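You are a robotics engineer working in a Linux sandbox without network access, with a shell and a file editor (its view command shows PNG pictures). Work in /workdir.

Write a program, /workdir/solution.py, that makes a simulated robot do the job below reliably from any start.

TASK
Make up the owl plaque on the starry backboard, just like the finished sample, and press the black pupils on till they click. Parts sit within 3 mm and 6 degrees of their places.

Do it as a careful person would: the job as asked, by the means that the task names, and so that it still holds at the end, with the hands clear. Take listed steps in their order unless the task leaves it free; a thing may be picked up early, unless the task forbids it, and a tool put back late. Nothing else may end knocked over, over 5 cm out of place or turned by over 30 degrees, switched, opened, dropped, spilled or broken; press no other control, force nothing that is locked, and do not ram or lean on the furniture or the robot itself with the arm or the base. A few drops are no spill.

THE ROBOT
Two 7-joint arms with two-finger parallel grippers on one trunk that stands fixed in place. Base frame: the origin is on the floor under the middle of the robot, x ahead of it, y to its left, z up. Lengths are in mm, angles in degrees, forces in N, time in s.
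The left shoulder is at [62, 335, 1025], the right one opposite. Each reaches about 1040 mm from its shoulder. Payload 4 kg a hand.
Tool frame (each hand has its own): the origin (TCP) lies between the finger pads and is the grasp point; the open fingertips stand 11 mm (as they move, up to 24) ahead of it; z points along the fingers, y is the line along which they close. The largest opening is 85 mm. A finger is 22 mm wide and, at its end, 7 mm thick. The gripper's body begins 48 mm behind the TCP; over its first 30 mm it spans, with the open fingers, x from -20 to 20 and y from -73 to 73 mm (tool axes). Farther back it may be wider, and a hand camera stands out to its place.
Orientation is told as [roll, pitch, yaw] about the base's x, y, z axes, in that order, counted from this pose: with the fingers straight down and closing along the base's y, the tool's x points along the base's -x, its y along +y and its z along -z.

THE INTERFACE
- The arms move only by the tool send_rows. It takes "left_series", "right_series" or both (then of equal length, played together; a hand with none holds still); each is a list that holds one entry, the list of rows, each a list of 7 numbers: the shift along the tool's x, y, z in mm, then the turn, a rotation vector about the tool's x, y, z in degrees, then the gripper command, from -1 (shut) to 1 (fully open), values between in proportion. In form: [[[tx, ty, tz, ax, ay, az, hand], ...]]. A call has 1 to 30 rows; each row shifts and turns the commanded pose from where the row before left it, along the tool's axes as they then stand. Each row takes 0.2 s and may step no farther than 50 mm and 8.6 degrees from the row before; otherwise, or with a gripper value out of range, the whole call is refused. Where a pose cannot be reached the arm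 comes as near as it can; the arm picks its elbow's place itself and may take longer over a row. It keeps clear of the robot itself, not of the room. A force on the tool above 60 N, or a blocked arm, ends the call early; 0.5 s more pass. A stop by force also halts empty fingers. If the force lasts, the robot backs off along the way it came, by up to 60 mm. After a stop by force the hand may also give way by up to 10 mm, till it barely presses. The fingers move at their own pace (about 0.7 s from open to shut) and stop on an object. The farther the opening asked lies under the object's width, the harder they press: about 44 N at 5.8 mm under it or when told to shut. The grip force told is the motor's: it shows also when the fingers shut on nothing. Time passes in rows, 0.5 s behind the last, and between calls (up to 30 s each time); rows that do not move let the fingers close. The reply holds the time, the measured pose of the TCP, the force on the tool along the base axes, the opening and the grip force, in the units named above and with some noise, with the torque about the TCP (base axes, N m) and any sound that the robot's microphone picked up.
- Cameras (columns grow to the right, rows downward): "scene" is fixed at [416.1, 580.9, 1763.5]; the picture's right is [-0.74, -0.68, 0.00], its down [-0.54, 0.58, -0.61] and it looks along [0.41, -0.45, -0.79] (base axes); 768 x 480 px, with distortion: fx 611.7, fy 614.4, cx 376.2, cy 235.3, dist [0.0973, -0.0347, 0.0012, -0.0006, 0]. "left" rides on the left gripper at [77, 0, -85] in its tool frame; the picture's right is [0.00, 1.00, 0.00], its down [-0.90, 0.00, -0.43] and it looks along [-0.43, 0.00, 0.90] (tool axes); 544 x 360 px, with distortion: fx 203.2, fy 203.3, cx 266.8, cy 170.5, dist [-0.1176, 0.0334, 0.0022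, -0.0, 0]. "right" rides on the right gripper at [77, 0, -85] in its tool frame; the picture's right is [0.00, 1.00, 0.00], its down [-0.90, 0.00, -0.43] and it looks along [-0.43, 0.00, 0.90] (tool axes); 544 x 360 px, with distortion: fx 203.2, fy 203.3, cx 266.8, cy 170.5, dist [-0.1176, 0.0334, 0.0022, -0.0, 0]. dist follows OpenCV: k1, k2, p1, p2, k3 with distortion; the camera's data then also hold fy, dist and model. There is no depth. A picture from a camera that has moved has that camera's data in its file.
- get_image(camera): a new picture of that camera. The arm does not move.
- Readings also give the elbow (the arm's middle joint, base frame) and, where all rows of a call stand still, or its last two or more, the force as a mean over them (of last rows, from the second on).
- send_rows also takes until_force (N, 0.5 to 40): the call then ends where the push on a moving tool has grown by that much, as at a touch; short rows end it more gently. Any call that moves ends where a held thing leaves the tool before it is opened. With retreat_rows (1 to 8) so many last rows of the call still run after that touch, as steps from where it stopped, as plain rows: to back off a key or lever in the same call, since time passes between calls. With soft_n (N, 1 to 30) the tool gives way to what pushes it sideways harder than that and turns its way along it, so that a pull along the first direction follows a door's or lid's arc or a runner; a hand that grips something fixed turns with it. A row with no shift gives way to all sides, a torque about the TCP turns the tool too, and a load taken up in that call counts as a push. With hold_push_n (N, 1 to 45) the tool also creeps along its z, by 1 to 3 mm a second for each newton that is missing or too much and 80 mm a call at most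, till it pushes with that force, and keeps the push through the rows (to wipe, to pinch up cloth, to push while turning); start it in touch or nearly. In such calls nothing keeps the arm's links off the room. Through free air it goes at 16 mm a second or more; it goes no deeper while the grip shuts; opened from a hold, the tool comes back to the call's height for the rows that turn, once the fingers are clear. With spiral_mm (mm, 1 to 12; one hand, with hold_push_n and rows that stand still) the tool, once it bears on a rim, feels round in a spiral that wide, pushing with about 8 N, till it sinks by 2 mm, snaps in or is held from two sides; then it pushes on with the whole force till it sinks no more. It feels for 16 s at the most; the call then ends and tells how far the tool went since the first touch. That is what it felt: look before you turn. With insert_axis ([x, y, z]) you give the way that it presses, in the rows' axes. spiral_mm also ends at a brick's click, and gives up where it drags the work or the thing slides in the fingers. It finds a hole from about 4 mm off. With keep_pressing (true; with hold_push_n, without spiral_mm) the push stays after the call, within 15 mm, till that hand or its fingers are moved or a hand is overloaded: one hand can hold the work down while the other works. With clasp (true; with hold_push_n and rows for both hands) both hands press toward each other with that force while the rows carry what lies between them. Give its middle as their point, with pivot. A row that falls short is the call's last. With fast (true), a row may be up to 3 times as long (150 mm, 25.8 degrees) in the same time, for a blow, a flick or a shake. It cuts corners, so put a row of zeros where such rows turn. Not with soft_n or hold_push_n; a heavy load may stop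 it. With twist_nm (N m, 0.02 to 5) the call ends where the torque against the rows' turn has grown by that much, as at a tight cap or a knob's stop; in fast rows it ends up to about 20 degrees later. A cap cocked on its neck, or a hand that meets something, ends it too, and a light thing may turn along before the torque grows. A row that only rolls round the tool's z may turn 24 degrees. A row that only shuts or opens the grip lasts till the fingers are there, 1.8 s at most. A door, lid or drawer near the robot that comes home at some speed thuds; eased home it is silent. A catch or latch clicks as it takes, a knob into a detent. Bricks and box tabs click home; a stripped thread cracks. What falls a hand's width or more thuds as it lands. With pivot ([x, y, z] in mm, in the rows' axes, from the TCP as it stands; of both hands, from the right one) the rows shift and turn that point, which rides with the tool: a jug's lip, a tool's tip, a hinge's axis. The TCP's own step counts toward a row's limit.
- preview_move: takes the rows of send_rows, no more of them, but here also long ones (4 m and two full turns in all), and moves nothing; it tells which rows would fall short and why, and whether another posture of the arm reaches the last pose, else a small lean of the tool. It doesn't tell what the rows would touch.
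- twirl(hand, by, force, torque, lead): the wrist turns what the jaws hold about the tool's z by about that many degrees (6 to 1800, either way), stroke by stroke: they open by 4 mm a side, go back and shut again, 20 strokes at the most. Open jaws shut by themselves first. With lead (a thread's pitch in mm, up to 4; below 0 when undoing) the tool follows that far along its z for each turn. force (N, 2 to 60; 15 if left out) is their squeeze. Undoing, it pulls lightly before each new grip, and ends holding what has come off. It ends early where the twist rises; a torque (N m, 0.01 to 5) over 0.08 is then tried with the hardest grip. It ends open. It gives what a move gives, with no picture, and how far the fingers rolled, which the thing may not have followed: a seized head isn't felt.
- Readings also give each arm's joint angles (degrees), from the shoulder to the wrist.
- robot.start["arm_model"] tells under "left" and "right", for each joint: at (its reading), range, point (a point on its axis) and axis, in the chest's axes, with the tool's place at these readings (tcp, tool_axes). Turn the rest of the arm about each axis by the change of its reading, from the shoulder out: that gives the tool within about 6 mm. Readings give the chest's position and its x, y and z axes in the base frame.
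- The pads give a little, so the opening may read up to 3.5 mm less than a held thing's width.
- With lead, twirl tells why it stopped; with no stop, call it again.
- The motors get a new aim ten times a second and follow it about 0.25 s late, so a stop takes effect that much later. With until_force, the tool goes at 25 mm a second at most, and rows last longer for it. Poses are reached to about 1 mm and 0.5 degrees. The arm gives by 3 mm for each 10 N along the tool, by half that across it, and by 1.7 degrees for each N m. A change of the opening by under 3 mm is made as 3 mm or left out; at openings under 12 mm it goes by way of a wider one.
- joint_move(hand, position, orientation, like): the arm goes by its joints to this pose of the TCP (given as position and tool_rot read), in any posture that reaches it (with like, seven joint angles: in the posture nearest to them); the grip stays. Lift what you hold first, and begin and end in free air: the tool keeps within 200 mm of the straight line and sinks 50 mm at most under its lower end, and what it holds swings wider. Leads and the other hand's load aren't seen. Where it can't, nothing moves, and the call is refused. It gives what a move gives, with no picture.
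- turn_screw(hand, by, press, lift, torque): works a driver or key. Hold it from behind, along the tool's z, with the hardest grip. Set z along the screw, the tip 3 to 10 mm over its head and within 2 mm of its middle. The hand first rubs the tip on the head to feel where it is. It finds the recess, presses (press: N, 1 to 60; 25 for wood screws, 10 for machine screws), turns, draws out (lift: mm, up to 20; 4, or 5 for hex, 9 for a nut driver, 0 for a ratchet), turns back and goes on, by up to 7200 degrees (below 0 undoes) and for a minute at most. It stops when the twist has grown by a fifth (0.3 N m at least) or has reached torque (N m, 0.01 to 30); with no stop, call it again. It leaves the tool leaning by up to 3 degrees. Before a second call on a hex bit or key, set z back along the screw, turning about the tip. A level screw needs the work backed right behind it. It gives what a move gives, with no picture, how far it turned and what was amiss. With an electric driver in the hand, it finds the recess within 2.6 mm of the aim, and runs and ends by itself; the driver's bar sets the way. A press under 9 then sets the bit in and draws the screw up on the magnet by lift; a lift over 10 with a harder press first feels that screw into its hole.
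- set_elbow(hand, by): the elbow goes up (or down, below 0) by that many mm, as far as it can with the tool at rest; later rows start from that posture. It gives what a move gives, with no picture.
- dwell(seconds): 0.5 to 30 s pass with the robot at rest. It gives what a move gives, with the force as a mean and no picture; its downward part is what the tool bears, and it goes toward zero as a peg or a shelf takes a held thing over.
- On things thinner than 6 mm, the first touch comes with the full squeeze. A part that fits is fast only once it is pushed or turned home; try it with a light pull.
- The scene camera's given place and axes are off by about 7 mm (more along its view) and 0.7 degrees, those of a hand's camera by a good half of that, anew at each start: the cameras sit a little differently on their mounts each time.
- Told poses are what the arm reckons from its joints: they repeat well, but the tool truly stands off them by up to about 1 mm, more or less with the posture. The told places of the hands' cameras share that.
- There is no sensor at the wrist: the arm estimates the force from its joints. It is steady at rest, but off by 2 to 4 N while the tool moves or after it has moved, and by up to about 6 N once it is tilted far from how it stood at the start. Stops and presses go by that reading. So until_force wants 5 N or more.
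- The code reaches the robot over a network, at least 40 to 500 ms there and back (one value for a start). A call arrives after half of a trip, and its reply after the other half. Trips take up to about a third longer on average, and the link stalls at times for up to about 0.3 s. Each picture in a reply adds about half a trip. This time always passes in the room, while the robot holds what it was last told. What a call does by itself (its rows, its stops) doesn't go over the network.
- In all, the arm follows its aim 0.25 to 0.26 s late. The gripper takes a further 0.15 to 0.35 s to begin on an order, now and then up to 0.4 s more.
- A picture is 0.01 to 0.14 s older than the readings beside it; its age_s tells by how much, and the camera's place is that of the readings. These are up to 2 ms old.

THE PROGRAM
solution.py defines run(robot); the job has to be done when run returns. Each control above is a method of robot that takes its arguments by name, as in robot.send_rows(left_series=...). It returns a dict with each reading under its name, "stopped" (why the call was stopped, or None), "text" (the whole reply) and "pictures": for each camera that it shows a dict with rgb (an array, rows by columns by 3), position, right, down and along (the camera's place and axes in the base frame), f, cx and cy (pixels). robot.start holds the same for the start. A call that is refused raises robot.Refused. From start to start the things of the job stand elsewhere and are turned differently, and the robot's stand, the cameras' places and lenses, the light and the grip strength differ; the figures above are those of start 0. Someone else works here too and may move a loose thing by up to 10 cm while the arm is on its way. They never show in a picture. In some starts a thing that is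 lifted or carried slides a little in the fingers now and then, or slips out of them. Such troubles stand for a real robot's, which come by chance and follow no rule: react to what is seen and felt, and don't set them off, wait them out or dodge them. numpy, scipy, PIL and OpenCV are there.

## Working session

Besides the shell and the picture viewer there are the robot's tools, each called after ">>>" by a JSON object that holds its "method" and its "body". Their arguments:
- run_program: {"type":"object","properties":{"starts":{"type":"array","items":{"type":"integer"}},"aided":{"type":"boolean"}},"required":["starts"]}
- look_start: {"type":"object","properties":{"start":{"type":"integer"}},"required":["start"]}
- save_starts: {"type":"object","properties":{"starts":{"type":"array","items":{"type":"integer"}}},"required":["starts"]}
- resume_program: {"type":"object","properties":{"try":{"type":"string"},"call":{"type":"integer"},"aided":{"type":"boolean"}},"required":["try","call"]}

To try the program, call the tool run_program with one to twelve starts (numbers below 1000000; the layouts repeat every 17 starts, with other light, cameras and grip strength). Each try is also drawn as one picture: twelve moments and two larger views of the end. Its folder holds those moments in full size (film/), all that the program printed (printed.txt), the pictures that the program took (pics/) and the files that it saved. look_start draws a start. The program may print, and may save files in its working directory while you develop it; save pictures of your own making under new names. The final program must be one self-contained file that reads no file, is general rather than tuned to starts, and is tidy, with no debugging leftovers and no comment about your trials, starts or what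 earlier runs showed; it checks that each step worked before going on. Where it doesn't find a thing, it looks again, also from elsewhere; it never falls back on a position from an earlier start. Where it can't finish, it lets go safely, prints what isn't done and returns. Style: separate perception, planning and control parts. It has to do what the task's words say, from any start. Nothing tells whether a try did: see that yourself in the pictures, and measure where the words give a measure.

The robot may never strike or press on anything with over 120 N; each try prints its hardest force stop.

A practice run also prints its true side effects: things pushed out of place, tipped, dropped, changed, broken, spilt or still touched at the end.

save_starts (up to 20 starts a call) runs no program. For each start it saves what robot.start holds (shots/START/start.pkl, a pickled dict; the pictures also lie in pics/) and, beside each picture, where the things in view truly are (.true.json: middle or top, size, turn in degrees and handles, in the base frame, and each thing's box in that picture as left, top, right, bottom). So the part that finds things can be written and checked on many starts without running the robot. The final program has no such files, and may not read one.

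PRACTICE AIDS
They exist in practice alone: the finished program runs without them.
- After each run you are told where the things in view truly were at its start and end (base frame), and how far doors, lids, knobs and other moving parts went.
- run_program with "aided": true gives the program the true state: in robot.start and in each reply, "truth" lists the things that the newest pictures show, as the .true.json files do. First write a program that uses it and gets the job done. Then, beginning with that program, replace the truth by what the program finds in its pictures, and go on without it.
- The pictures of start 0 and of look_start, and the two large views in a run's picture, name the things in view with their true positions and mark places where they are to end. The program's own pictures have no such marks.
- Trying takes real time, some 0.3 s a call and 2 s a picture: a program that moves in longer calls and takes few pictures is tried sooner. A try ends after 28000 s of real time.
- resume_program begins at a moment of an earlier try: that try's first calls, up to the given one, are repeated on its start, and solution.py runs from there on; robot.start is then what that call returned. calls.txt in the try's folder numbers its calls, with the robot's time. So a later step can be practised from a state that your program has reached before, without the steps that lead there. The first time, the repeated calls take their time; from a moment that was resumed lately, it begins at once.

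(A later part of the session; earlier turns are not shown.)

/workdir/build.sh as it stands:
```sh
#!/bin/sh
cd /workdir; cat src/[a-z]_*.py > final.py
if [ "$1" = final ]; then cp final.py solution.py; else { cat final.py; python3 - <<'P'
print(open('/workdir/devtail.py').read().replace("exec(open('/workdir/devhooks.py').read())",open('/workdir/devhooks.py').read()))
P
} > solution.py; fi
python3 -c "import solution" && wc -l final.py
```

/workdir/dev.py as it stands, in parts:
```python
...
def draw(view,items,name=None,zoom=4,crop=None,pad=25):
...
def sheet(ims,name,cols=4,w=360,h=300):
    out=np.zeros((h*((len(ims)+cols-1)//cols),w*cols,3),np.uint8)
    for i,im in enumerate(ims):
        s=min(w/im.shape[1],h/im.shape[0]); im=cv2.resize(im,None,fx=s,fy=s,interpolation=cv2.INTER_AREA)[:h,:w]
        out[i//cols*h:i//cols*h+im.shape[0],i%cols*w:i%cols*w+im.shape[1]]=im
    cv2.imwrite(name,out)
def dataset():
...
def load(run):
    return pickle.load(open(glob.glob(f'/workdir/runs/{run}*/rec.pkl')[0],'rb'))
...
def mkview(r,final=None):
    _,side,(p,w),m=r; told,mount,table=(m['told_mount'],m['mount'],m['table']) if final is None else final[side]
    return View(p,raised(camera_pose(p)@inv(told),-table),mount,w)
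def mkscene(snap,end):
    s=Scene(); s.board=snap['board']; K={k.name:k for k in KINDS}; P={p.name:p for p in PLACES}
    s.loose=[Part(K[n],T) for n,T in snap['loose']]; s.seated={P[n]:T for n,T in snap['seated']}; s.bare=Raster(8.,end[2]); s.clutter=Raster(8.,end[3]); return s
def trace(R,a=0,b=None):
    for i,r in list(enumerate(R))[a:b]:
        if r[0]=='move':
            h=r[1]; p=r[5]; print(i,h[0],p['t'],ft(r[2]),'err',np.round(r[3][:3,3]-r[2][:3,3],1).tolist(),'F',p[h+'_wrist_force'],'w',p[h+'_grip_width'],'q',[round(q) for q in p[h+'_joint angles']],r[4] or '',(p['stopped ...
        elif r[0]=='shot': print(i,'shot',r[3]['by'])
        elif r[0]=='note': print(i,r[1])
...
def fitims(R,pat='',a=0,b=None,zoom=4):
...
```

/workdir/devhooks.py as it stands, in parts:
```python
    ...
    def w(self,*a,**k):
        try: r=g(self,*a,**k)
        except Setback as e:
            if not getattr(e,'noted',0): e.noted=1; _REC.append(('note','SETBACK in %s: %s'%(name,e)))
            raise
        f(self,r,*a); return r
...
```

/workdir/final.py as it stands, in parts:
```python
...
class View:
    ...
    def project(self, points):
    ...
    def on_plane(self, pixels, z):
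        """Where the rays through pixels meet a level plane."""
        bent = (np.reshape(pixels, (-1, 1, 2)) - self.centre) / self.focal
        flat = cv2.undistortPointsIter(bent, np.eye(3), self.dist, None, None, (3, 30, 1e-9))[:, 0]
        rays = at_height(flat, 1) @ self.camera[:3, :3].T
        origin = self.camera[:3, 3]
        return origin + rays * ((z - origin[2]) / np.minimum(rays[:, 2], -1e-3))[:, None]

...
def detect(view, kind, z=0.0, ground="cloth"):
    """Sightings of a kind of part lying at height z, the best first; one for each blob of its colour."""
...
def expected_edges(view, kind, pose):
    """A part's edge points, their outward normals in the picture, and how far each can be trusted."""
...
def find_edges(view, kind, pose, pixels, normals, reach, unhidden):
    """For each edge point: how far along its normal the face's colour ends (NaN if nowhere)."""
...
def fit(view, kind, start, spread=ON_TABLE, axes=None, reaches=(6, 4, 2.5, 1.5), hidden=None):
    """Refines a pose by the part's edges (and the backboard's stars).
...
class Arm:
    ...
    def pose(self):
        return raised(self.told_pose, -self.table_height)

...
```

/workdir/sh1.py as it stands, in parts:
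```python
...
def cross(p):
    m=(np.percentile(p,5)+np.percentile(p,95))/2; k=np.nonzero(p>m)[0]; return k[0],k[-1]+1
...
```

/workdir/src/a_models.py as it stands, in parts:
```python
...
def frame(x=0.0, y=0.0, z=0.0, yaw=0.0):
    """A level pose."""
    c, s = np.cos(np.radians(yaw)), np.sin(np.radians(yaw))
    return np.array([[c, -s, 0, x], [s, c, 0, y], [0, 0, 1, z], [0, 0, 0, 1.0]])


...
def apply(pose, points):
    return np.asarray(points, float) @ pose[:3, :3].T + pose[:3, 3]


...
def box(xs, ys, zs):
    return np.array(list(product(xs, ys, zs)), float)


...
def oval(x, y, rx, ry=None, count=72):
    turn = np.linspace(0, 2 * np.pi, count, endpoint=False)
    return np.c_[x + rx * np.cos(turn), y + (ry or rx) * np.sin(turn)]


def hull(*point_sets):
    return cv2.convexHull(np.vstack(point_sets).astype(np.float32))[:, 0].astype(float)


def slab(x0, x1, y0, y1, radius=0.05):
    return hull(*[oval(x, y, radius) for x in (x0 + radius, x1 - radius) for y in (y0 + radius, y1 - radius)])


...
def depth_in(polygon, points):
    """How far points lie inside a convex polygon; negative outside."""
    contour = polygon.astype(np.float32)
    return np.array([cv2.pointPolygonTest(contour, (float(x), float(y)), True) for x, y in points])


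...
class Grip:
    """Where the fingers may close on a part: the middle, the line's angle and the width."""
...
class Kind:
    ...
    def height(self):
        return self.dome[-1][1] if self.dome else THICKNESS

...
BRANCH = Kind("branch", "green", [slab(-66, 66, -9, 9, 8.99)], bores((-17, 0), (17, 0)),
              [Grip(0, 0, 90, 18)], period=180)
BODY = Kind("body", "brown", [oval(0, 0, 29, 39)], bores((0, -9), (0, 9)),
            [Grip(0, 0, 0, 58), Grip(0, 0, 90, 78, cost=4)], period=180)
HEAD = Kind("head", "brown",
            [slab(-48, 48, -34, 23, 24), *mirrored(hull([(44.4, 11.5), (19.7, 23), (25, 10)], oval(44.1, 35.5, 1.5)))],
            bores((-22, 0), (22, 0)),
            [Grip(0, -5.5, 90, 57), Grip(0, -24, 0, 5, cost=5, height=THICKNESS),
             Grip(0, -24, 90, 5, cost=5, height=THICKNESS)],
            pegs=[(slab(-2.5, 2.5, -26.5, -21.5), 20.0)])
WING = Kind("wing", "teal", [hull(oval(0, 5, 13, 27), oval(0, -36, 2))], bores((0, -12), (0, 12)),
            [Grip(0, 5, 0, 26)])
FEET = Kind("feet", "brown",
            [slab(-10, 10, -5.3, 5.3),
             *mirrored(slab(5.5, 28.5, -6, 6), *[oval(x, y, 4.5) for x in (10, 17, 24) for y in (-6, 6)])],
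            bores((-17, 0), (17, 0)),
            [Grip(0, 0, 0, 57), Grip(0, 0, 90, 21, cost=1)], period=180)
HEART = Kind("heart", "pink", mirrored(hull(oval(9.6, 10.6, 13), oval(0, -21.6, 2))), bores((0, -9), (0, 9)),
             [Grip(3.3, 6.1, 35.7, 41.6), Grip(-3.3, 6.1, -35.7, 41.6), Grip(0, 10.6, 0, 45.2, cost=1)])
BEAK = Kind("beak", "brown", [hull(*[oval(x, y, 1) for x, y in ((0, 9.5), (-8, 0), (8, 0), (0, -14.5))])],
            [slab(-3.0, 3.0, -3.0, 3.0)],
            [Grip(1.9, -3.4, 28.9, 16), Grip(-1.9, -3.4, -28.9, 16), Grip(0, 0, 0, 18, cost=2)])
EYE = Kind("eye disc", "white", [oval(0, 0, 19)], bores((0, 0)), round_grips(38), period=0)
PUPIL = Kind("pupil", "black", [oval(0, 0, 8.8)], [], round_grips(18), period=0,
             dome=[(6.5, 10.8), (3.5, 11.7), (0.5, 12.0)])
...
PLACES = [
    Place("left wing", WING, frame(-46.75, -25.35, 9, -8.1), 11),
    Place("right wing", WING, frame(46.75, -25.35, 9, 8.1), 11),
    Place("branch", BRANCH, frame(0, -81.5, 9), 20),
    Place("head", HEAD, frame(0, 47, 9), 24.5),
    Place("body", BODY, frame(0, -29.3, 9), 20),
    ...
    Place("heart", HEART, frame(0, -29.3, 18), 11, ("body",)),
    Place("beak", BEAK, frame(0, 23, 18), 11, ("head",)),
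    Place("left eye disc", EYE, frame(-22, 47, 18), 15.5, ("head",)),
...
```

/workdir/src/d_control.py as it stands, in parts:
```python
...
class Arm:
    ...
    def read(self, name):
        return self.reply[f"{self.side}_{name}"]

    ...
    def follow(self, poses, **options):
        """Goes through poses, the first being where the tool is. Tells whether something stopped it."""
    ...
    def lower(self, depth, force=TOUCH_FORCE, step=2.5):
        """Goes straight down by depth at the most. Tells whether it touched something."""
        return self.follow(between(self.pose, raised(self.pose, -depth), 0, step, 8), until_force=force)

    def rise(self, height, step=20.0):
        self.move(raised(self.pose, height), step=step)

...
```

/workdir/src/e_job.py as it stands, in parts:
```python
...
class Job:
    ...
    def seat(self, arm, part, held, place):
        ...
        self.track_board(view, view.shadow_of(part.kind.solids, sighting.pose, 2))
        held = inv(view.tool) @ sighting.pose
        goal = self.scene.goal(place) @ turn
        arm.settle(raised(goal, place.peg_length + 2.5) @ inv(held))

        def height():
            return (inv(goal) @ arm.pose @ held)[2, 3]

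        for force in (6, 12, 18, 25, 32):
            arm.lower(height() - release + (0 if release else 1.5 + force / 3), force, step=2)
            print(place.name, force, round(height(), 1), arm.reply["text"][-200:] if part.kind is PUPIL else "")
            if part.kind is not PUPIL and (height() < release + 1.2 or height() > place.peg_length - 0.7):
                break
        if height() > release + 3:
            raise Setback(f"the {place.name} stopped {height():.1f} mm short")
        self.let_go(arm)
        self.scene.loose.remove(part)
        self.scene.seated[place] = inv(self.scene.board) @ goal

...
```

```bash
cd /workdir; python3 - <<'E'
from dev import *
R=load('010'); trace(R,-36)
ims=fitims(R,'beak',zoom=8); 
shots=[r for r in R if r[0]=='shot']
v=mkview(shots[-1]); sc=mkscene(R[-1][1],R[-1]); P={p.name:p for p in PLACES}
ims.append(draw(v,[(HEAD,sc.board@sc.seated[P['head']])],zoom=4,pad=8))
ims+=fitims(R,'verify head',zoom=8)
A=dataset(); 
for t,a,v in A:
    if t=='head':
        v.mount=pickle.load(open('v/mounts.pkl','rb'))[a]; s=detect(v,HEAD,759.3)[0]; c=v.project(apply(s.pose,(0,-24,16))).astype(int)
        im=cv2.resize(v.rgb[c[1]-12:c[1]+12,c[0]-12:c[0]+12,::-1],None,fx=14,fy=14,interpolation=cv2.INTER_CUBIC).copy()
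        for p in v.project(apply(s.pose,box((-2.5,2.5),(-26.5,-21.5),(20,)))): cv2.circle(im,tuple(np.int32((p-c+12.5)*14)),3,(0,0,255),-1)
        ims.append(im)
sheet(ims,'v/a.png',4,380,380)
E
ls -la --time-style=full-iso runs/010_start2/pics | sed -n '4p;50p;$p'; ls -la --time-style=full-iso runs/010_start2
```

```text
252   fit seat heart 0.91 d=[-0.05, 0.03, -0.09, -0.14, -0.32, 0.02]
254   fit track_board backboard 0.93 d=[0.43, -0.48, 0.06, 0.03, -0.01, 0.0]
255 l 365.9 [492.4, -20.5, 55.8, -30.7, 0.2] err [-0.1, 0.2, 0.3] F [0.5, 0.6, 0.2] w 40.7 q [34, 47, -8, 80, 7, 53, -13]   
256 l 367.8 [492.3, -20.3, 38.8, -30.6, 0.1] err [0.3, 0.4, 12.5] F [0.3, 0.6, -1.0] w 40.7 q [34, 47, -8, 81, 7, 52, -13] {'until_force': 6} stopped in row 5 (left hand): the force on the tool changed by as much 
257 l 370.2 [492.6, -19.9, 36.8, -30.6, 0.1] err [0.2, -1.1, 5.4] F [-1.4, 3.7, 8.7] w 40.7 q [35, 48, -7, 81, 7, 51, -14] {'until_force': 12}  
258 l 372.5 [492.8, -21.0, 42.2, -30.6, 0.2] err [-0.1, 0.0, 0.1] F [0.4, 1.4, -0.1] w 47.3 q [35, 48, -7, 81, 7, 51, -14]   
259 l 374.2 [492.7, -21.0, 62.3, -30.6, 0.1] err [-0.1, 0.2, -5.3] F [-0.1, 1.4, -1.1] w 47.3 q [35, 47, -8, 80, 7, 53, -13]   
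260 l 376.0 [492.6, -20.8, 92.0, -30.6, 0.2] err [-0.2, 0.4, 0.1] F [0.1, 0.0, -0.5] w 85.1 q [35, 44, -8, 79, 6, 58, -13]   
261 shot ['look', 'verify', 'w']
263   fit track_board backboard 0.97 d=[0.77, 0.29, -0.19, 0.05, 0.01, 0.22]
265   fit verify heart 1.00 d=[0.42, 0.16, 0.29, -0.58, 0.36, 0.54]
266 SEATED heart [0.4, 0.2, 0.3, -0.6, 0.4, 0.5]
267 PLAN beak left at [455.1, -167.0, 0.0, 155.2] w16 head/tilt [-86.0, 0.0] cost 0.8 stop None
268 l 379.8 [454.8, -163.2, 80.8, -85.9, 0.0] err [-0.5, 0.1, 0.5] F [-0.7, 0.7, -0.4] w 85.1 q [43, 56, -20, 58, 18, 69, 25]   
269 shot ['look', 'approach', 'w']
270 PLAN beak left at [455.7, -167.8, 0.0, 154.6] w16 head/tilt [-87.0, 0.0] cost 0.1 stop None
271 l 382.5 [455.4, -163.9, 43.8, -86.5, 0.0] err [0.3, 0.1, -0.6] F [-1.2, 1.1, 0.2] w 31.9 q [43, 58, -20, 60, 18, 64, 25]   
272 l 384.5 [455.7, -163.8, 25.8, -86.6, 0.2] err [-0.4, 0.0, 0.6] F [0.2, 0.8, 0.1] w 31.9 q [43, 60, -19, 60, 19, 62, 25] {'until_force': 6.0}  
273 l 385.9 [455.3, -163.8, 26.3, -86.6, 0.2] err [0.0, 0.1, -0.2] F [0.2, 1.2, -0.1] w 16.1 q [43, 60, -19, 60, 19, 62, 25]   
274 shot ['look', 'pick', 'w']
276   fit pick beak 0.94 d=[-0.62, 0.58, 0.11, -0.01, 0.01, 0.02]
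277 l 391.6 [536.2, -25.2, 59.7, 30.5, 0.3] err [0.8, -1.1, 0.5] F [0.4, 1.2, -0.4] w 16.1 q [41, 51, 8, 71, -6, 59, -62]   
278 shot ['look', 'seat', 'w']
280   fit seat beak 0.74 d=[-0.33, -0.03, -0.02, 0.02, 0.22, -0.05]
282   fit track_board backboard 0.92 d=[0.12, 0.0, 0.26, 0.04, 0.12, 0.03]
283 l 393.4 [536.5, -25.2, 57.5, 30.4, 0.1] err [-0.1, 0.2, 0.1] F [0.2, 0.6, 0.4] w 16.1 q [40, 51, 8, 71, -7, 59, -63]   
284 l 395.3 [536.4, -25.0, 40.5, 30.7, -0.1] err [-0.1, -0.3, 14.2] F [0.5, 1.5, 1.3] w 16.1 q [40, 51, 8, 71, -7, 58, -63] {'until_force': 6} stopped in row 5 (left hand): the force on the tool changed by as much 
285 SETBACK in seat: the beak stopped 10.8 mm short
-rw-r--r-- 1 agent agent    270 1970-01-01 00:00:00.000000000 +0000 000_left.json
-rw-r--r-- 1 agent agent    273 1970-01-01 00:00:00.000000000 +0000 073_left.json
-rw-r--r-- 1 agent agent 326023 1970-01-01 00:00:00.000000000 +0000 216_left.png
total 33468
drwxr-xr-x  4 agent agent     4096 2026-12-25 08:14:21.260584656 +0000 .
drwxr-xr-x 10 agent agent     4096 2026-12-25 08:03:03.848559897 +0000 ..
-rw-r--r--  1 agent agent     3893 1970-01-01 00:00:00.000000000 +0000 calls.txt
drwxr-xr-x  2 agent agent     4096 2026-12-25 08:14:21.184584653 +0000 film
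-rw-r--r--  1 agent agent  2072859 1970-01-01 00:00:00.000000000 +0000 film.png
drwxr-xr-x  2 agent agent     4096 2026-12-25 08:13:06.273454009 +0000 pics
-rw-r--r--  1 agent agent      931 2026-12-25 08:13:14.740582225 +0000 printed.txt
-rw-r--r--  1 agent agent 32096965 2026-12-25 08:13:14.740582225 +0000 rec.pkl
-rw-r--r--  1 agent agent    69227 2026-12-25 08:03:03.853827086 +0000 solution.py
```

View /workdir/v/a.png

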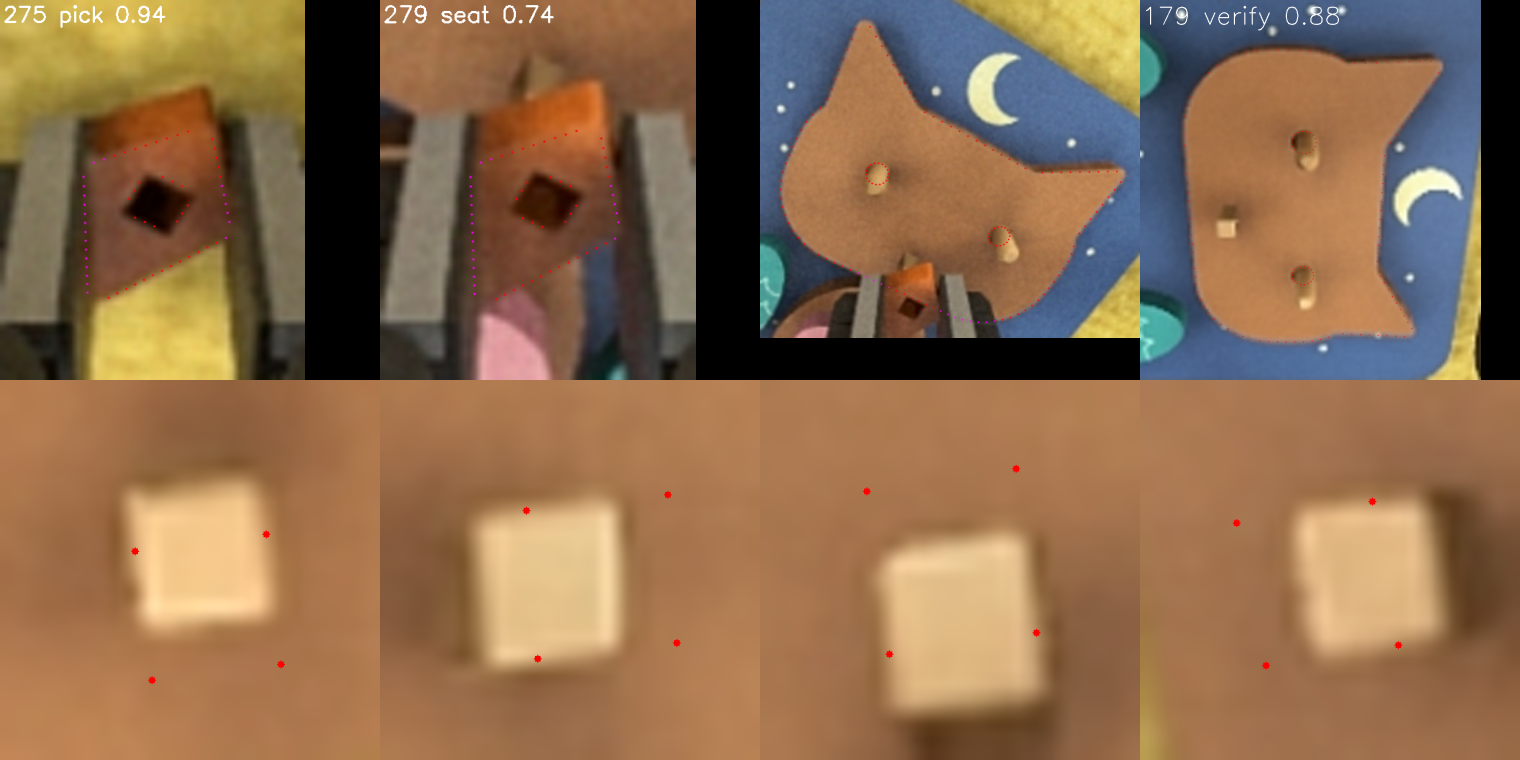

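```bash
cd /workdir; python3 - <<'E'
from dev import *
A=dataset(); D=[]
for t,a,v in A:
    if t=='head':
        v.mount=pickle.load(open('v/mounts.pkl','rb'))[a]; s=detect(v,HEAD,759.3)[0]; s=fit(v,HEAD,s.pose,(2,2,1,.1,.1,2)); c=v.project(apply(s.pose,(0,-22,20))).astype(int)
        g=v.rgb[c[1]-9:c[1]+10,c[0]-9:c[0]+10,1].astype(float); hi=np.median(g[7:12,7:12]); lo=np.percentile(g,50); w=np.clip((g-lo)/(hi-lo)*2-.5,0,1); Y,X=np.mgrid[-9:10,-9:10]
        D.append((v,s.pose,c+[(w*X).sum()/w.sum(),(w*Y).sum()/w.sum()],w.sum()))
for z in(18,19,20,21):
    print(z,[np.round(apply(inv(T),v.on_plane(uv,T[2,3]+z))[0,:2],2).tolist() for v,T,uv,_ in D])
for v,T,uv,a in D:
    p=v.on_plane(uv+np.array([[0,0],[1,0],[0,1]]),T[2,3]+20); print(np.sqrt(a*abs(np.cross(p[1]-p[0],p[2]-p[0])[2])))
# residuals of holes and outline for each kind
K={'head':HEAD,'beak':BEAK,'wing':WING,'feet':FEET,'heart':HEART,'eye':EYE,'branch':BRANCH,'body':BODY}
import collections; res=collections.defaultdict(list); M=pickle.load(open('v/mounts.pkl','rb'))
for t,a,v in A:
    if t not in K: continue
    k=K[t]; v.mount=M[a]; s=detect(v,k,759.3)[0]
    if s.score<0.7: continue
    pts,n,tr=expected_edges(v,k,s.pose); uv=v.project(apply(s.pose,pts)); o=find_edges(v,k,s.pose,uv,n,2,v.unhidden)
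    P,N,H=k.edges; Q=apply(inv(s.pose),v.on_plane(uv+np.nan_to_num(o)[:,None]*n,s.pose[2,3]+9)); d=((Q-P)*N).sum(1); d[~np.isfinite(o)|(tr<1)]=np.nan; res[t].append(d)
for t,d in res.items():
    k=K[t]; P,N,H=k.edges; d=np.nanmedian(d,0); out=[]
    for h in k.holes:
        m=H&(norm(P[:,:2]-h.mean(0),axis=1)<5)&np.isfinite(d); out.append(np.round(np.linalg.lstsq(np.c_[N[m,:2],-np.ones(m.sum())],d[m],rcond=None)[0],2).tolist())
    m=~H&np.isfinite(d); print(t,'holes dx,dy,dr',out,'outline',np.round(np.linalg.lstsq(np.c_[N[m,:2],np.ones(m.sum())],d[m],rcond=None)[0],2),'sd',d[m].std().round(2),'max',np.abs(d[m]).max().round(2))
E
```

```text
18 [[-0.11, -22.41], [0.03, -22.45], [0.07, -22.6], [-0.02, -22.62]]
19 [[-0.09, -22.23], [0.02, -22.29], [0.04, -22.42], [-0.02, -22.41]]
20 [[-0.08, -22.05], [0.01, -22.13], [0.01, -22.23], [-0.03, -22.2]]
21 [[-0.07, -21.87], [-0.01, -21.97], [-0.02, -22.05], [-0.03, -21.99]]
4.916192847266536
4.874421056921866
4.819975376605192
4.758891067480763
head holes dx,dy,dr [[0.01, 0.02, 0.04], [-0.01, -0.02, 0.03]] outline [-0.01  0.02  0.04] sd 0.16 max 0.6
beak holes dx,dy,dr [[-0.01, -0.75, -0.05]] outline [0.01 0.06 0.23] sd 0.1 max 0.52
wing holes dx,dy,dr [[0.01, -0.18, 0.13], [0.01, -0.06, -0.0]] outline [-0.01  0.17 -0.07] sd 0.23 max 1.04
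feet holes dx,dy,dr [[-0.02, -0.01, 0.02], [0.03, -0.02, 0.02]] outline [-0.01  0.   -0.11] sd 0.09 max 0.3
heart holes dx,dy,dr [[0.0, -0.03, -0.01], [0.03, -0.04, -0.03]] outline [ 0.01  0.01 -0.04] sd 0.16 max 0.43
eye holes dx,dy,dr [[0.02, 0.05, -0.07]] outline [ 0.   -0.   -0.04] sd 0.05 max 0.18
branch holes dx,dy,dr [[-0.03, -0.01, -0.02], [-0.0, -0.02, 0.01]] outline [0.01 0.   0.04] sd 0.08 max 0.21
body holes dx,dy,dr [[-0.04, 0.03, 0.01], [0.01, -0.04, -0.05]] outline [ 0.02 -0.02  0.02] sd 0.12 max 0.39
```

```bash
cd /workdir; python3 - <<'E'
from dev import *
A=dataset(); M=pickle.load(open('v/mounts.pkl','rb'))
def gather(k,tag):
    out=[]
    for t,a,v in A:
        if t!=tag: continue
        v.mount=M[a]; s=detect(v,k,759.3)[0]
        pts,n,tr=expected_edges(v,k,s.pose); uv=v.project(apply(s.pose,pts)); o=find_edges(v,k,s.pose,uv,n,2.5,v.unhidden)
        P,N,H=k.edges; Q=apply(inv(s.pose),v.on_plane(uv+np.nan_to_num(o)[:,None]*n,s.pose[2,3]+9)); ok=np.isfinite(o)&(tr==1)
        d=((Q-P)*N).sum(1); m=H&ok; c=np.linalg.lstsq(np.c_[N[m,:2],np.ones(m.sum())],d[m],rcond=None)[0]
        out.append(Q[ok&~H,:2]-c[:2])
    return np.vstack(out)
Q=gather(WING,'wing'); f=lambda p:depth_in(hull(oval(0,p[0],p[1],p[2],360),oval(0,p[3],p[4])),Q)
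r=least_squares(f,[5,13,27,-36,2],diff_step=1e-2,loss='soft_l1',f_scale=.2); print(r.x.round(2),r.fun.std(),np.percentile(np.abs(r.fun),95))
Q=gather(BEAK,'beak'); f=lambda p:depth_in(hull(*[oval(x,y,1) for x,y in((0,p[0]),(-p[1],p[2]),(p[1],p[2]),(0,p[3]))]),Q)
r=least_squares(f,[10,8,1,-14],diff_step=1e-2,loss='soft_l1',f_scale=.2); print(r.x.round(2),r.fun.std())
E
```

```text
[  6.02  13.05  26.   -35.73   2.14] 0.2174460281898152 0.28309745547414816
[ 10.42   8.26   0.92 -14.6 ] 0.9184135522242569
```

```bash
cd /workdir; python3 - <<'E'
s=open('src/a_models.py').read()
s=s.replace("Grip(0, -24, 0, 5,","Grip(0, -22, 0, 5,").replace("Grip(0, -24, 90, 5,","Grip(0, -22, 90, 5,").replace("slab(-2.5, 2.5, -26.5, -21.5)","slab(-2.5, 2.5, -24.5, -19.5)")
s=s.replace("hull(oval(0, 5, 13, 27), oval(0, -36, 2))","hull(oval(0, 6, 13, 26), oval(0, -35.7, 2.1))").replace("[Grip(0, 5, 0, 26)]","[Grip(0, 6, 0, 26)]")
s=s.replace("((0, 9.5), (-8, 0), (8, 0), (0, -14.5))","((0, 10.4), (-8.2, 0.9), (8.2, 0.9), (0, -14.2))").replace("slab(-3.0, 3.0, -3.0, 3.0)","slab(-2.9, 2.9, -2.9, 2.9)")
s=s.replace("[Grip(1.9, -3.4, 28.9, 16), Grip(-1.9, -3.4, -28.9, 16), Grip(0, 0, 0, 18, cost=2)]","[Grip(1.9, -2.5, 28.5, 16.4), Grip(-1.9, -2.5, -28.5, 16.4), Grip(0, 0.9, 0, 18.4, cost=2)]")
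s=s.replace("frame(0, 23, 18)","frame(0, 24.95, 18)")
open('src/a_models.py','w').write(s)
s=open('src/d_control.py').read()
s=s.replace('''    def rise(self''','''    def feel_for_hole(self, force):
        """Pushes down and feels round in a small spiral till the held part sinks."""
        down = -self.pose[2, :3]
        self.follow([self.pose] * 3, hold_push_n=force, spiral_mm=3, insert_axis=[float(c) for c in down])

    def rise(self''')
open('src/d_control.py','w').write(s)
s=open('src/e_job.py').read()
a=s.index("        for force in (6, 12, 18, 25, 32):"); b=s.index("        if height() > release + 3:")
s=s[:a]+'''        for force in (6, 12, 18, 25, 32):
            arm.lower(height() - release + (0 if release else 1.5 + force / 3), force, step=2)
            print(place.name, force, round(height(), 1), arm.reply["text"].split("right_elbow")[1][25:] if part.kind is PUPIL else "")
            if height() > place.peg_length - 0.7 and force == 6:
                arm.feel_for_hole(10)
                print("spiral", round(height(), 1), arm.reply["text"].split("right_elbow")[1][25:])
            if part.kind is not PUPIL and (height() < release + 1.2 or height() > place.peg_length - 0.7):
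                break
'''+s[b:]
open('src/e_job.py','w').write(s)
E
./build.sh
```

```text
1441 final.py
```

>>> {"method": "run_program", "body": {"starts": [2,0,8,13], "aided": true}}

```text
start 2: the program ran to its end; ended at 338 s after 150 calls; force stops 0; side effects: none; picture: runs/011_start2/film.png
truly, at the start (base frame, mm): starry backboard middle [516.0, -22.0, 777.0], turned -89.0 degrees; wooden branch middle [579.0, 277.0, 764.0], turned 3.0 degrees; wooden owl body middle [567.0, 198.0, 764.0], turned 87.0 degrees; wooden owl head middle [555.0, -181.0, 770.0], turned 97.0 degrees; wooden owl wing middle [506.0, 108.0, 764.0], turned 95.0 degrees; wooden owl wing middle [465.0, -262.0, 764.0], turned -19.0 degrees; wooden owl feet middle [482.0, -463.0, 764.0], turned -129.0 degrees; wooden heart middle [462.0, 360.0, 764.0], turned 44.0 degrees; wooden owl beak middle [457.0, -164.0, 764.0], turned 155.0 degrees; wooden eye disc middle [611.0, 388.0, 764.0], turned -144.0 degrees; wooden eye disc middle [579.0, -385.0, 764.0], turned 159.0 degrees; pupil button middle [476.0, 253.0, 766.0], turned -24.0 degrees; pupil button middle [641.0, -253.0, 766.0], turned -139.0 degrees; weighing bowl middle [735.0, -270.0, 783.0], turned -90.0 degrees; finished owl sample middle [735.0, -463.0, 856.0], turned -110.0 degrees; cream gift card middle [735.0, 40.0, 760.0], turned -76.0 degrees
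truly, at the end (base frame, mm): starry backboard middle [516.0, -22.0, 777.0], turned -89.0 degrees; wooden branch middle [435.0, -24.0, 773.0], turned -89.0 degrees; wooden owl body middle [487.0, -23.0, 773.0], turned 91.0 degrees; wooden owl head middle [565.0, -21.0, 779.0], turned -89.0 degrees; wooden owl wing middle [489.0, -70.0, 773.0], turned -81.0 degrees; wooden owl wing middle [488.0, 24.0, 773.0], turned -97.0 degrees; wooden owl feet middle [479.0, -348.0, 764.0], turned -119.0 degrees; wooden heart middle [462.0, 360.0, 764.0], turned 44.0 degrees; wooden owl beak middle [457.0, -164.0, 764.0], turned 155.0 degrees; wooden eye disc middle [611.0, 388.0, 764.0], turned -144.0 degrees; wooden eye disc middle [579.0, -385.0, 764.0], turned 159.0 degrees; pupil button middle [476.0, 253.0, 766.0], turned -24.0 degrees; finished owl sample middle [735.0, -463.0, 856.0], turned -110.0 degrees; blue gift card middle [755.0, -105.0, 760.0], turned -99.0 degrees; rubber stamp middle [860.0, -215.0, 799.0], turned -90.0 degrees; bead mug middle [870.0, -340.0, 807.0], turned -90.0 degrees
cal [2.66, 4.58, -11.09, 0.0, 0.09, 0.03] [515.6, -22.4, 0.0, -88.6] misfit 0.14 [32, 34, 34, 36] [760.0, np.float64(758.8)]
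cal [-1.26, 4.2, -2.67, -0.41, 0.05, 0.03] [515.7, -23.3, 0.0, -88.6] misfit 0.24 [33, 37, 30, 34] [np.float64(759.7), np.float64(758.8)]
left wing 6 0.2 
right wing 6 0.1 
branch 6 -0.0 
head 6 23.1 
head 12 0.2 
body 6 18.6 
body 12 10.0 
, line 1161, in travel
    self.go(arm, goal, load)
    ~~~~~~~^^^^^^^^^^^^^^^^^
  File "solution.py", line 1169, in go
    arm.move(*corners, goal, step=25 if load else 40)
    ~~~~~~~~^^^^^^^^^^^^^^^^^^^^^^^^^^^^^^^^^^^^^^^^^
  File "solution.py", line 1085, in move
    raise Setback(f"the {self.side} arm was stopped: {self.reply['stopped']}")
<run_path>.Setback: the right arm was stopped: stopped in row 11 (right hand): the held thing left the tool; the commanded pose is now the measured one

cpu 26 s, sim 337 s, 44 pictures

start 0: the program ran to its end; ended at 553 s after 272 calls; force stops 0; side effects: owl eye1 is still touched; picture: runs/011_start0/film.png
truly, at the start (base frame, mm): starry backboard middle [755.0, -91.0, 777.0], turned -89.0 degrees; wooden branch middle [750.0, 210.0, 764.0], turned 169.0 degrees; wooden owl body middle [795.0, 51.0, 764.0], turned -165.0 degrees; wooden owl head middle [749.0, -255.0, 770.0], turned -164.0 degrees; wooden owl wing middle [705.0, 49.0, 764.0], turned 17.0 degrees; wooden owl wing middle [642.0, -259.0, 764.0], turned 46.0 degrees; wooden owl feet middle [755.0, -364.0, 764.0], turned 110.0 degrees; wooden heart middle [685.0, 133.0, 764.0], turned 151.0 degrees; wooden owl beak middle [623.0, -332.0, 764.0], turned 172.0 degrees; wooden eye disc middle [747.0, 332.0, 764.0], turned -26.0 degrees; wooden eye disc middle [703.0, -449.0, 764.0], turned 162.0 degrees; pupil button middle [763.0, 270.0, 766.0], turned 98.0 degrees; pupil button middle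 [632.0, -379.0, 766.0], turned 88.0 degrees
truly, at the end (base frame, mm): starry backboard middle [758.0, -91.0, 777.0], turned -89.0 degrees; wooden branch middle [676.0, -92.0, 773.0], turned 90.0 degrees; wooden owl body middle [729.0, -91.0, 773.0], turned -89.0 degrees; wooden owl head middle [806.0, -89.0, 779.0], turned -90.0 degrees; wooden owl wing middle [731.0, -139.0, 773.0], turned -81.0 degrees; wooden owl wing middle [729.0, -44.0, 773.0], turned -98.0 degrees; wooden owl feet middle [677.0, -92.0, 782.0], turned 91.0 degrees; wooden heart middle [729.0, -91.0, 782.0], turned -89.0 degrees; wooden owl beak middle [781.0, -89.0, 782.0], turned -90.0 degrees; wooden eye disc middle [805.0, -112.0, 782.0], turned -10.0 degrees; wooden eye disc middle [805.0, -68.0, 782.0], turned -151.0 degrees; pupil button middle [763.0, 270.0, 766.0], turned 98.0 degrees; pupil button middle [804.0, -68.0, 794.0], turned 55.0 degrees; cream gift card middle [935.0, -10.0, 760.0], turned -76.0 degrees; blue gift card middle [955.0, -155.0, 760.0], turned -99.0 degrees; bag of carded green buttons middle [942.0, 135.0, 765.0], turned -76.0 degrees
cal [-1.04, -1.37, -5.5, -0.3, -0.03, -0.0] [754.8, -90.1, 0.0, -89.2] misfit 0.15 [33, 36, 34, 38] [760.0, np.float64(759.7)]
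cal [5.38, 2.27, 2.89, -0.25, -0.03, 0.08] [755.4, -92.2, 0.0, -89.4] misfit 0.17 [34, 31, 34, 30] [np.float64(759.4), np.float64(759.7)]
left wing 6 0.1 
right wing 6 8.8 
right wing 12 0.0 
branch 6 0.8 
head 6 0.9 
body 6 10.7 
feet 6 0.2 
heart 6 -0.4 
beak 6 8.7 
beak 12 -0.3 
left eye disc 6 0.4 
right eye disc 6 0.8 
left pupil 6 1.9 
right joints allow a turn about the tool's z of: [180.0, -190.0]
chest position: [-0.1, 0.1, 1024.8]
chest axes: [[1.0, 0.0, 0.0], [0.0, 1.0, 0.0], [0.0, 0.0, 1.0]]
stopped in row 7 (right hand): the force on the tool changed by as much as was asked; the commanded pose now lies on the row's line, as far along as the tool got
left pupil 12 1.6 
right joints allow a turn about the tool's z of: [180.0, -190.0]
chest position: [-0.4, 0.1, 1024.8]
chest axes: [[1.0, 0.0, 0.0003], [0.0, 1.0, 0.0], [-0.0003, 0.0, 1.0]]
left pupil 18 0.7 
right joints allow a turn about the tool's z of: [180.0, -190.0]
chest position: [-0.6, 0.1, 1024.8]
chest axes: [[1.0, 0.0, 0.0006], [0.0, 1.0, 0.0], [-0.0006, 0.0, 1.0]]
heard: snap
left pupil 25 0.6 
right joints allow a turn about the tool's z of: [180.0, -190.0]
chest position: [-1.1, 0.1, 1024.5]
chest axes: [[1.0, 0.0, 0.0011], [0.0, 1.0, 0.0], [-0.0011, 0.0, 1.0]]
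left pupil 32 -1.5 
right joints allow a turn about the tool's z of: [180.0, -190.0]
chest position: [-1.3, 0.1, 1024.5]
chest axes: [[1.0, 0.0, 0.0013], [0.0, 1.0, 0.0], [-0.0013, 0.0, 1.0]]
 ~^^^^^^^^^^^^^
  File "solution.py", line 1414, in seat
    self.let_go(arm)
    ~~~~~~~~~~~^^^^^
  File "solution.py", line 1373, in let_go
    arm.rise(20, step=7)
    ~~~~~~~~^^^^^^^^^^^^
  File "solution.py", line 1108, in rise
    self.move(raised(self.pose, height), step=step)
    ~~~~~~~~~^^^^^^^^^^^^^^^^^^^^^^^^^^^^^^^^^^^^^^
  File "solution.py", line 1087, in move
    raise Setback(f"the {self.side} arm fell short of its goal")
<run_path>.Setback: the right arm fell short of its goal

cpu 22 s, sim 553 s, 69 pictures

start 8: the program ran to its end; ended at 485 s after 228 calls; force stops 0; side effects: none; picture: runs/011_start8/film.png
truly, at the start (base frame, mm): starry backboard middle [604.0, -25.0, 777.0], turned -102.0 degrees; wooden branch middle [452.0, 0.0, 764.0], turned 97.0 degrees; wooden owl body middle [639.0, 223.0, 764.0], turned -145.0 degrees; wooden owl head middle [637.0, -182.0, 770.0], turned 3.0 degrees; wooden owl wing middle [562.0, 378.0, 764.0], turned -102.0 degrees; wooden owl wing middle [508.0, -172.0, 764.0], turned -165.0 degrees; wooden owl feet middle [580.0, -409.0, 764.0], turned -146.0 degrees; wooden heart middle [497.0, 172.0, 764.0], turned 84.0 degrees; wooden owl beak middle [596.0, -346.0, 764.0], turned 24.0 degrees; wooden eye disc middle [488.0, 242.0, 764.0], turned 23.0 degrees; wooden eye disc middle [487.0, -292.0, 764.0], turned -115.0 degrees; pupil button middle [524.0, 309.0, 766.0], turned -141.0 degrees; pupil button middle [573.0, -287.0, 766.0], turned -105.0 degrees; cream gift card middle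 [785.0, 40.0, 760.0], turned -76.0 degrees; bag of carded green buttons middle [792.0, 185.0, 765.0], turned -76.0 degrees; weighing bowl middle [785.0, -270.0, 783.0], turned -90.0 degrees
truly, at the end (base frame, mm): starry backboard middle [605.0, -25.0, 777.0], turned -103.0 degrees; wooden branch middle [526.0, -8.0, 773.0], turned 77.0 degrees; wooden owl body middle [576.0, -19.0, 773.0], turned -103.0 degrees; wooden owl head middle [652.0, -36.0, 779.0], turned -102.0 degrees; wooden owl wing middle [588.0, 27.0, 773.0], turned -111.0 degrees; wooden owl wing middle [568.0, -65.0, 773.0], turned -95.0 degrees; wooden owl feet middle [526.0, -8.0, 782.0], turned -103.0 degrees; wooden heart middle [576.0, -20.0, 782.0], turned -103.0 degrees; wooden owl beak middle [627.0, -32.0, 782.0], turned -102.0 degrees; wooden eye disc middle [646.0, -57.0, 782.0], turned 56.0 degrees; wooden eye disc middle [656.0, -14.0, 782.0], turned -110.0 degrees; pupil button middle [524.0, 309.0, 766.0], turned -141.0 degrees; weighing bowl middle [785.0, -270.0, 783.0], turned -90.0 degrees; finished owl sample middle [771.0, -478.0, 856.0], turned -104.0 degrees; blue gift card middle [805.0, -105.0, 760.0], turned -99.0 degrees; rubber stamp middle [910.0, -215.0, 799.0], turned -90.0 degrees
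cal [0.92, 2.33, -1.51, -0.09, 0.11, 0.04] [604.1, -25.1, 0.0, -102.5] misfit 0.14 [33, 35, 34, 38] [760.0, np.float64(759.6)]
cal [-3.42, -1.04, 5.2, -0.22, -0.02, -0.01] [604.2, -24.8, 0.0, -102.9] misfit 0.16 [32, 35, 33, 34] [np.float64(759.7), np.float64(759.6)]
left wing 6 -0.2 
right wing 6 -0.8 
branch 6 -0.1 
head 6 0.2 
body 6 9.3 
feet 6 0.1 
heart 6 1.5 
beak 6 2.8 
left eye disc 6 -0.4 
right eye disc 6 -0.3 
olution.py", line 1497, in run
    try: _run(robot)
         ~~~~^^^^^^^
  File "solution.py", line 1439, in run
    job.fill(place)
    ~~~~~~~~^^^^^^^
  File "solution.py", line 1427, in fill
    held = self.pick(arm, transfer)
  File "solution.py", line 1485, in w
    try: r=g(self,*a,**k)
           ~^^^^^^^^^^^^^
  File "solution.py", line 1351, in pick
    raise Setback(f"the grip on the {part.kind.name} is {arm.opening:.0f} mm wide")
<run_path>.Setback: the grip on the pupil is 0 mm wide

cpu 28 s, sim 484 s, 63 pictures

start 13: the program ran to its end; ended at 453 s after 240 calls; force stops 0; side effects: owl eye0 is still touched; picture: runs/011_start13/film.png
truly, at the start (base frame, mm): starry backboard middle [540.0, 30.0, 777.0], turned 176.0 degrees; wooden branch middle [640.0, 449.0, 764.0], turned -6.0 degrees; wooden owl body middle [576.0, 279.0, 764.0], turned -3.0 degrees; wooden owl head middle [563.0, -189.0, 770.0], turned -82.0 degrees; wooden owl wing middle [699.0, 67.0, 764.0], turned 53.0 degrees; wooden owl wing middle [674.0, -269.0, 764.0], turned -168.0 degrees; wooden owl feet middle [702.0, -98.0, 764.0], turned -57.0 degrees; wooden heart middle [734.0, -14.0, 764.0], turned 94.0 degrees; wooden owl beak middle [474.0, -164.0, 764.0], turned 172.0 degrees; wooden eye disc middle [512.0, 372.0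, 764.0], turned 54.0 degrees; wooden eye disc middle [593.0, -300.0, 764.0], turned -169.0 degrees; pupil button middle [540.0, 446.0, 766.0], turned -22.0 degrees; pupil button middle [481.0, -308.0, 766.0], turned -163.0 degrees; weighing bowl middle [785.0, -220.0, 783.0], turned -90.0 degrees; finished owl sample middle [775.0, -422.0, 856.0], turned -111.0 degrees; bag of carded green buttons middle [792.0, 235.0, 765.0], turned -76.0 degrees
truly, at the end (base frame, mm): starry backboard middle [541.0, 31.0, 777.0], turned 176.0 degrees; wooden branch middle [546.0, 112.0, 773.0], turned -4.0 degrees; wooden owl body middle [543.0, 60.0, 773.0], turned -4.0 degrees; wooden owl head middle [539.0, -18.0, 779.0], turned 176.0 degrees; wooden owl wing middle [590.0, 56.0, 773.0], turned 168.0 degrees; wooden owl wing middle [496.0, 62.0, 773.0], turned -176.0 degrees; wooden owl feet middle [547.0, 111.0, 782.0], turned -4.0 degrees; wooden heart middle [544.0, 60.0, 782.0], turned 177.0 degrees; wooden owl beak middle [541.0, 8.0, 782.0], turned 176.0 degrees; wooden eye disc middle [560.0, -18.0, 782.0], turned 20.0 degrees; wooden eye disc middle [517.0, -15.0, 782.0], turned -142.0 degrees; pupil button middle [540.0, 446.0, 766.0], turned -22.0 degrees; pupil button middle [560.0, -18.0, 794.0], turned -133.0 degrees; blue gift card middle [805.0, -55.0, 760.0], turned -99.0 degrees; cream gift card middle [785.0, 90.0, 760.0], turned -76.0 degrees; weighing bowl middle [785.0, -220.0, 783.0], turned -90.0 degrees
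cal [0.19, -0.99, 4.29, 0.04, -0.29, -0.07] [540.7, 30.0, 0.0, 176.1] misfit 0.16 [36, 33, 35, 36] [760.0, np.float64(760.0)]
cal [-5.55, -1.24, -3.59, 0.01, 0.01, -0.01] [540.8, 28.4, 0.0, 175.6] misfit 0.10 [34, 33, 36, 38] [np.float64(760.2), np.float64(760.0)]
left wing 6 0.1 
right wing 6 -0.4 
branch 6 1.3 
branch 12 1.1 
head 6 -0.3 
body 6 10.0 
feet 6 9.0 
feet 12 2.3 
heart 6 0.0 
beak 6 -0.2 
left eye disc 6 -0.1 
right eye disc 6 0.3 
left pupil 6 5.1 
right joints allow a turn about the tool's z of: [200.0, -220.0]
chest position: [-0.0, 0.1, 1024.7]
chest axes: [[1.0, 0.0, 0.0], [0.0, 1.0, 0.0], [0.0, 0.0, 1.0]]
stopped in row 5 (right hand): the force on the tool changed by as much as was asked; the commanded pose now lies on the row's line, as far along as the tool got
left pupil 12 0.6 
right joints allow a turn about the tool's z of: [200.0, -220.0]
chest position: [-0.0, 0.1, 1024.7]
chest axes: [[1.0, 0.0, 0.0], [0.0, 1.0, 0.0], [0.0, 0.0, 1.0]]
heard: snap
stopped in row 6 (right hand): the force on the tool changed by as much as was asked; the commanded pose now lies on the row's line, as far along as the tool got
left pupil 18 0.6 
right joints allow a turn about the tool's z of: [200.0, -220.0]
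chest position: [-0.3, -0.0, 1024.7]
chest axes: [[1.0, 0.0, 0.0003], [0.0, 1.0, 0.0001], [-0.0003, -0.0001, 1.0]]
left pupil 25 -1.2 
right joints allow a turn about the tool's z of: [200.0, -220.0]
chest position: [-0.5, -0.0, 1024.7]
chest axes: [[1.0, 0.0, 0.0006], [0.0, 1.0, 0.0001], [-0.0006, -0.0001, 1.0]]
left pupil 32 -1.4 
right joints allow a turn about the tool's z of: [200.0, -220.0]
chest position: [-1.1, -0.2, 1024.9]
chest axes: [[1.0, 0.0, 0.001], [0.0, 1.0, 0.0001], [-0.001, -0.0001, 1.0]]
 ~^^^^^^^^^^^^^
  File "solution.py", line 1414, in seat
    self.let_go(arm)
    ~~~~~~~~~~~^^^^^
  File "solution.py", line 1373, in let_go
    arm.rise(20, step=7)
    ~~~~~~~~^^^^^^^^^^^^
  File "solution.py", line 1108, in rise
    self.move(raised(self.pose, height), step=step)
    ~~~~~~~~~^^^^^^^^^^^^^^^^^^^^^^^^^^^^^^^^^^^^^^
  File "solution.py", line 1087, in move
    raise Setback(f"the {self.side} arm fell short of its goal")
<run_path>.Setback: the right arm fell short of its goal

cpu 29 s, sim 453 s, 65 pictures
```

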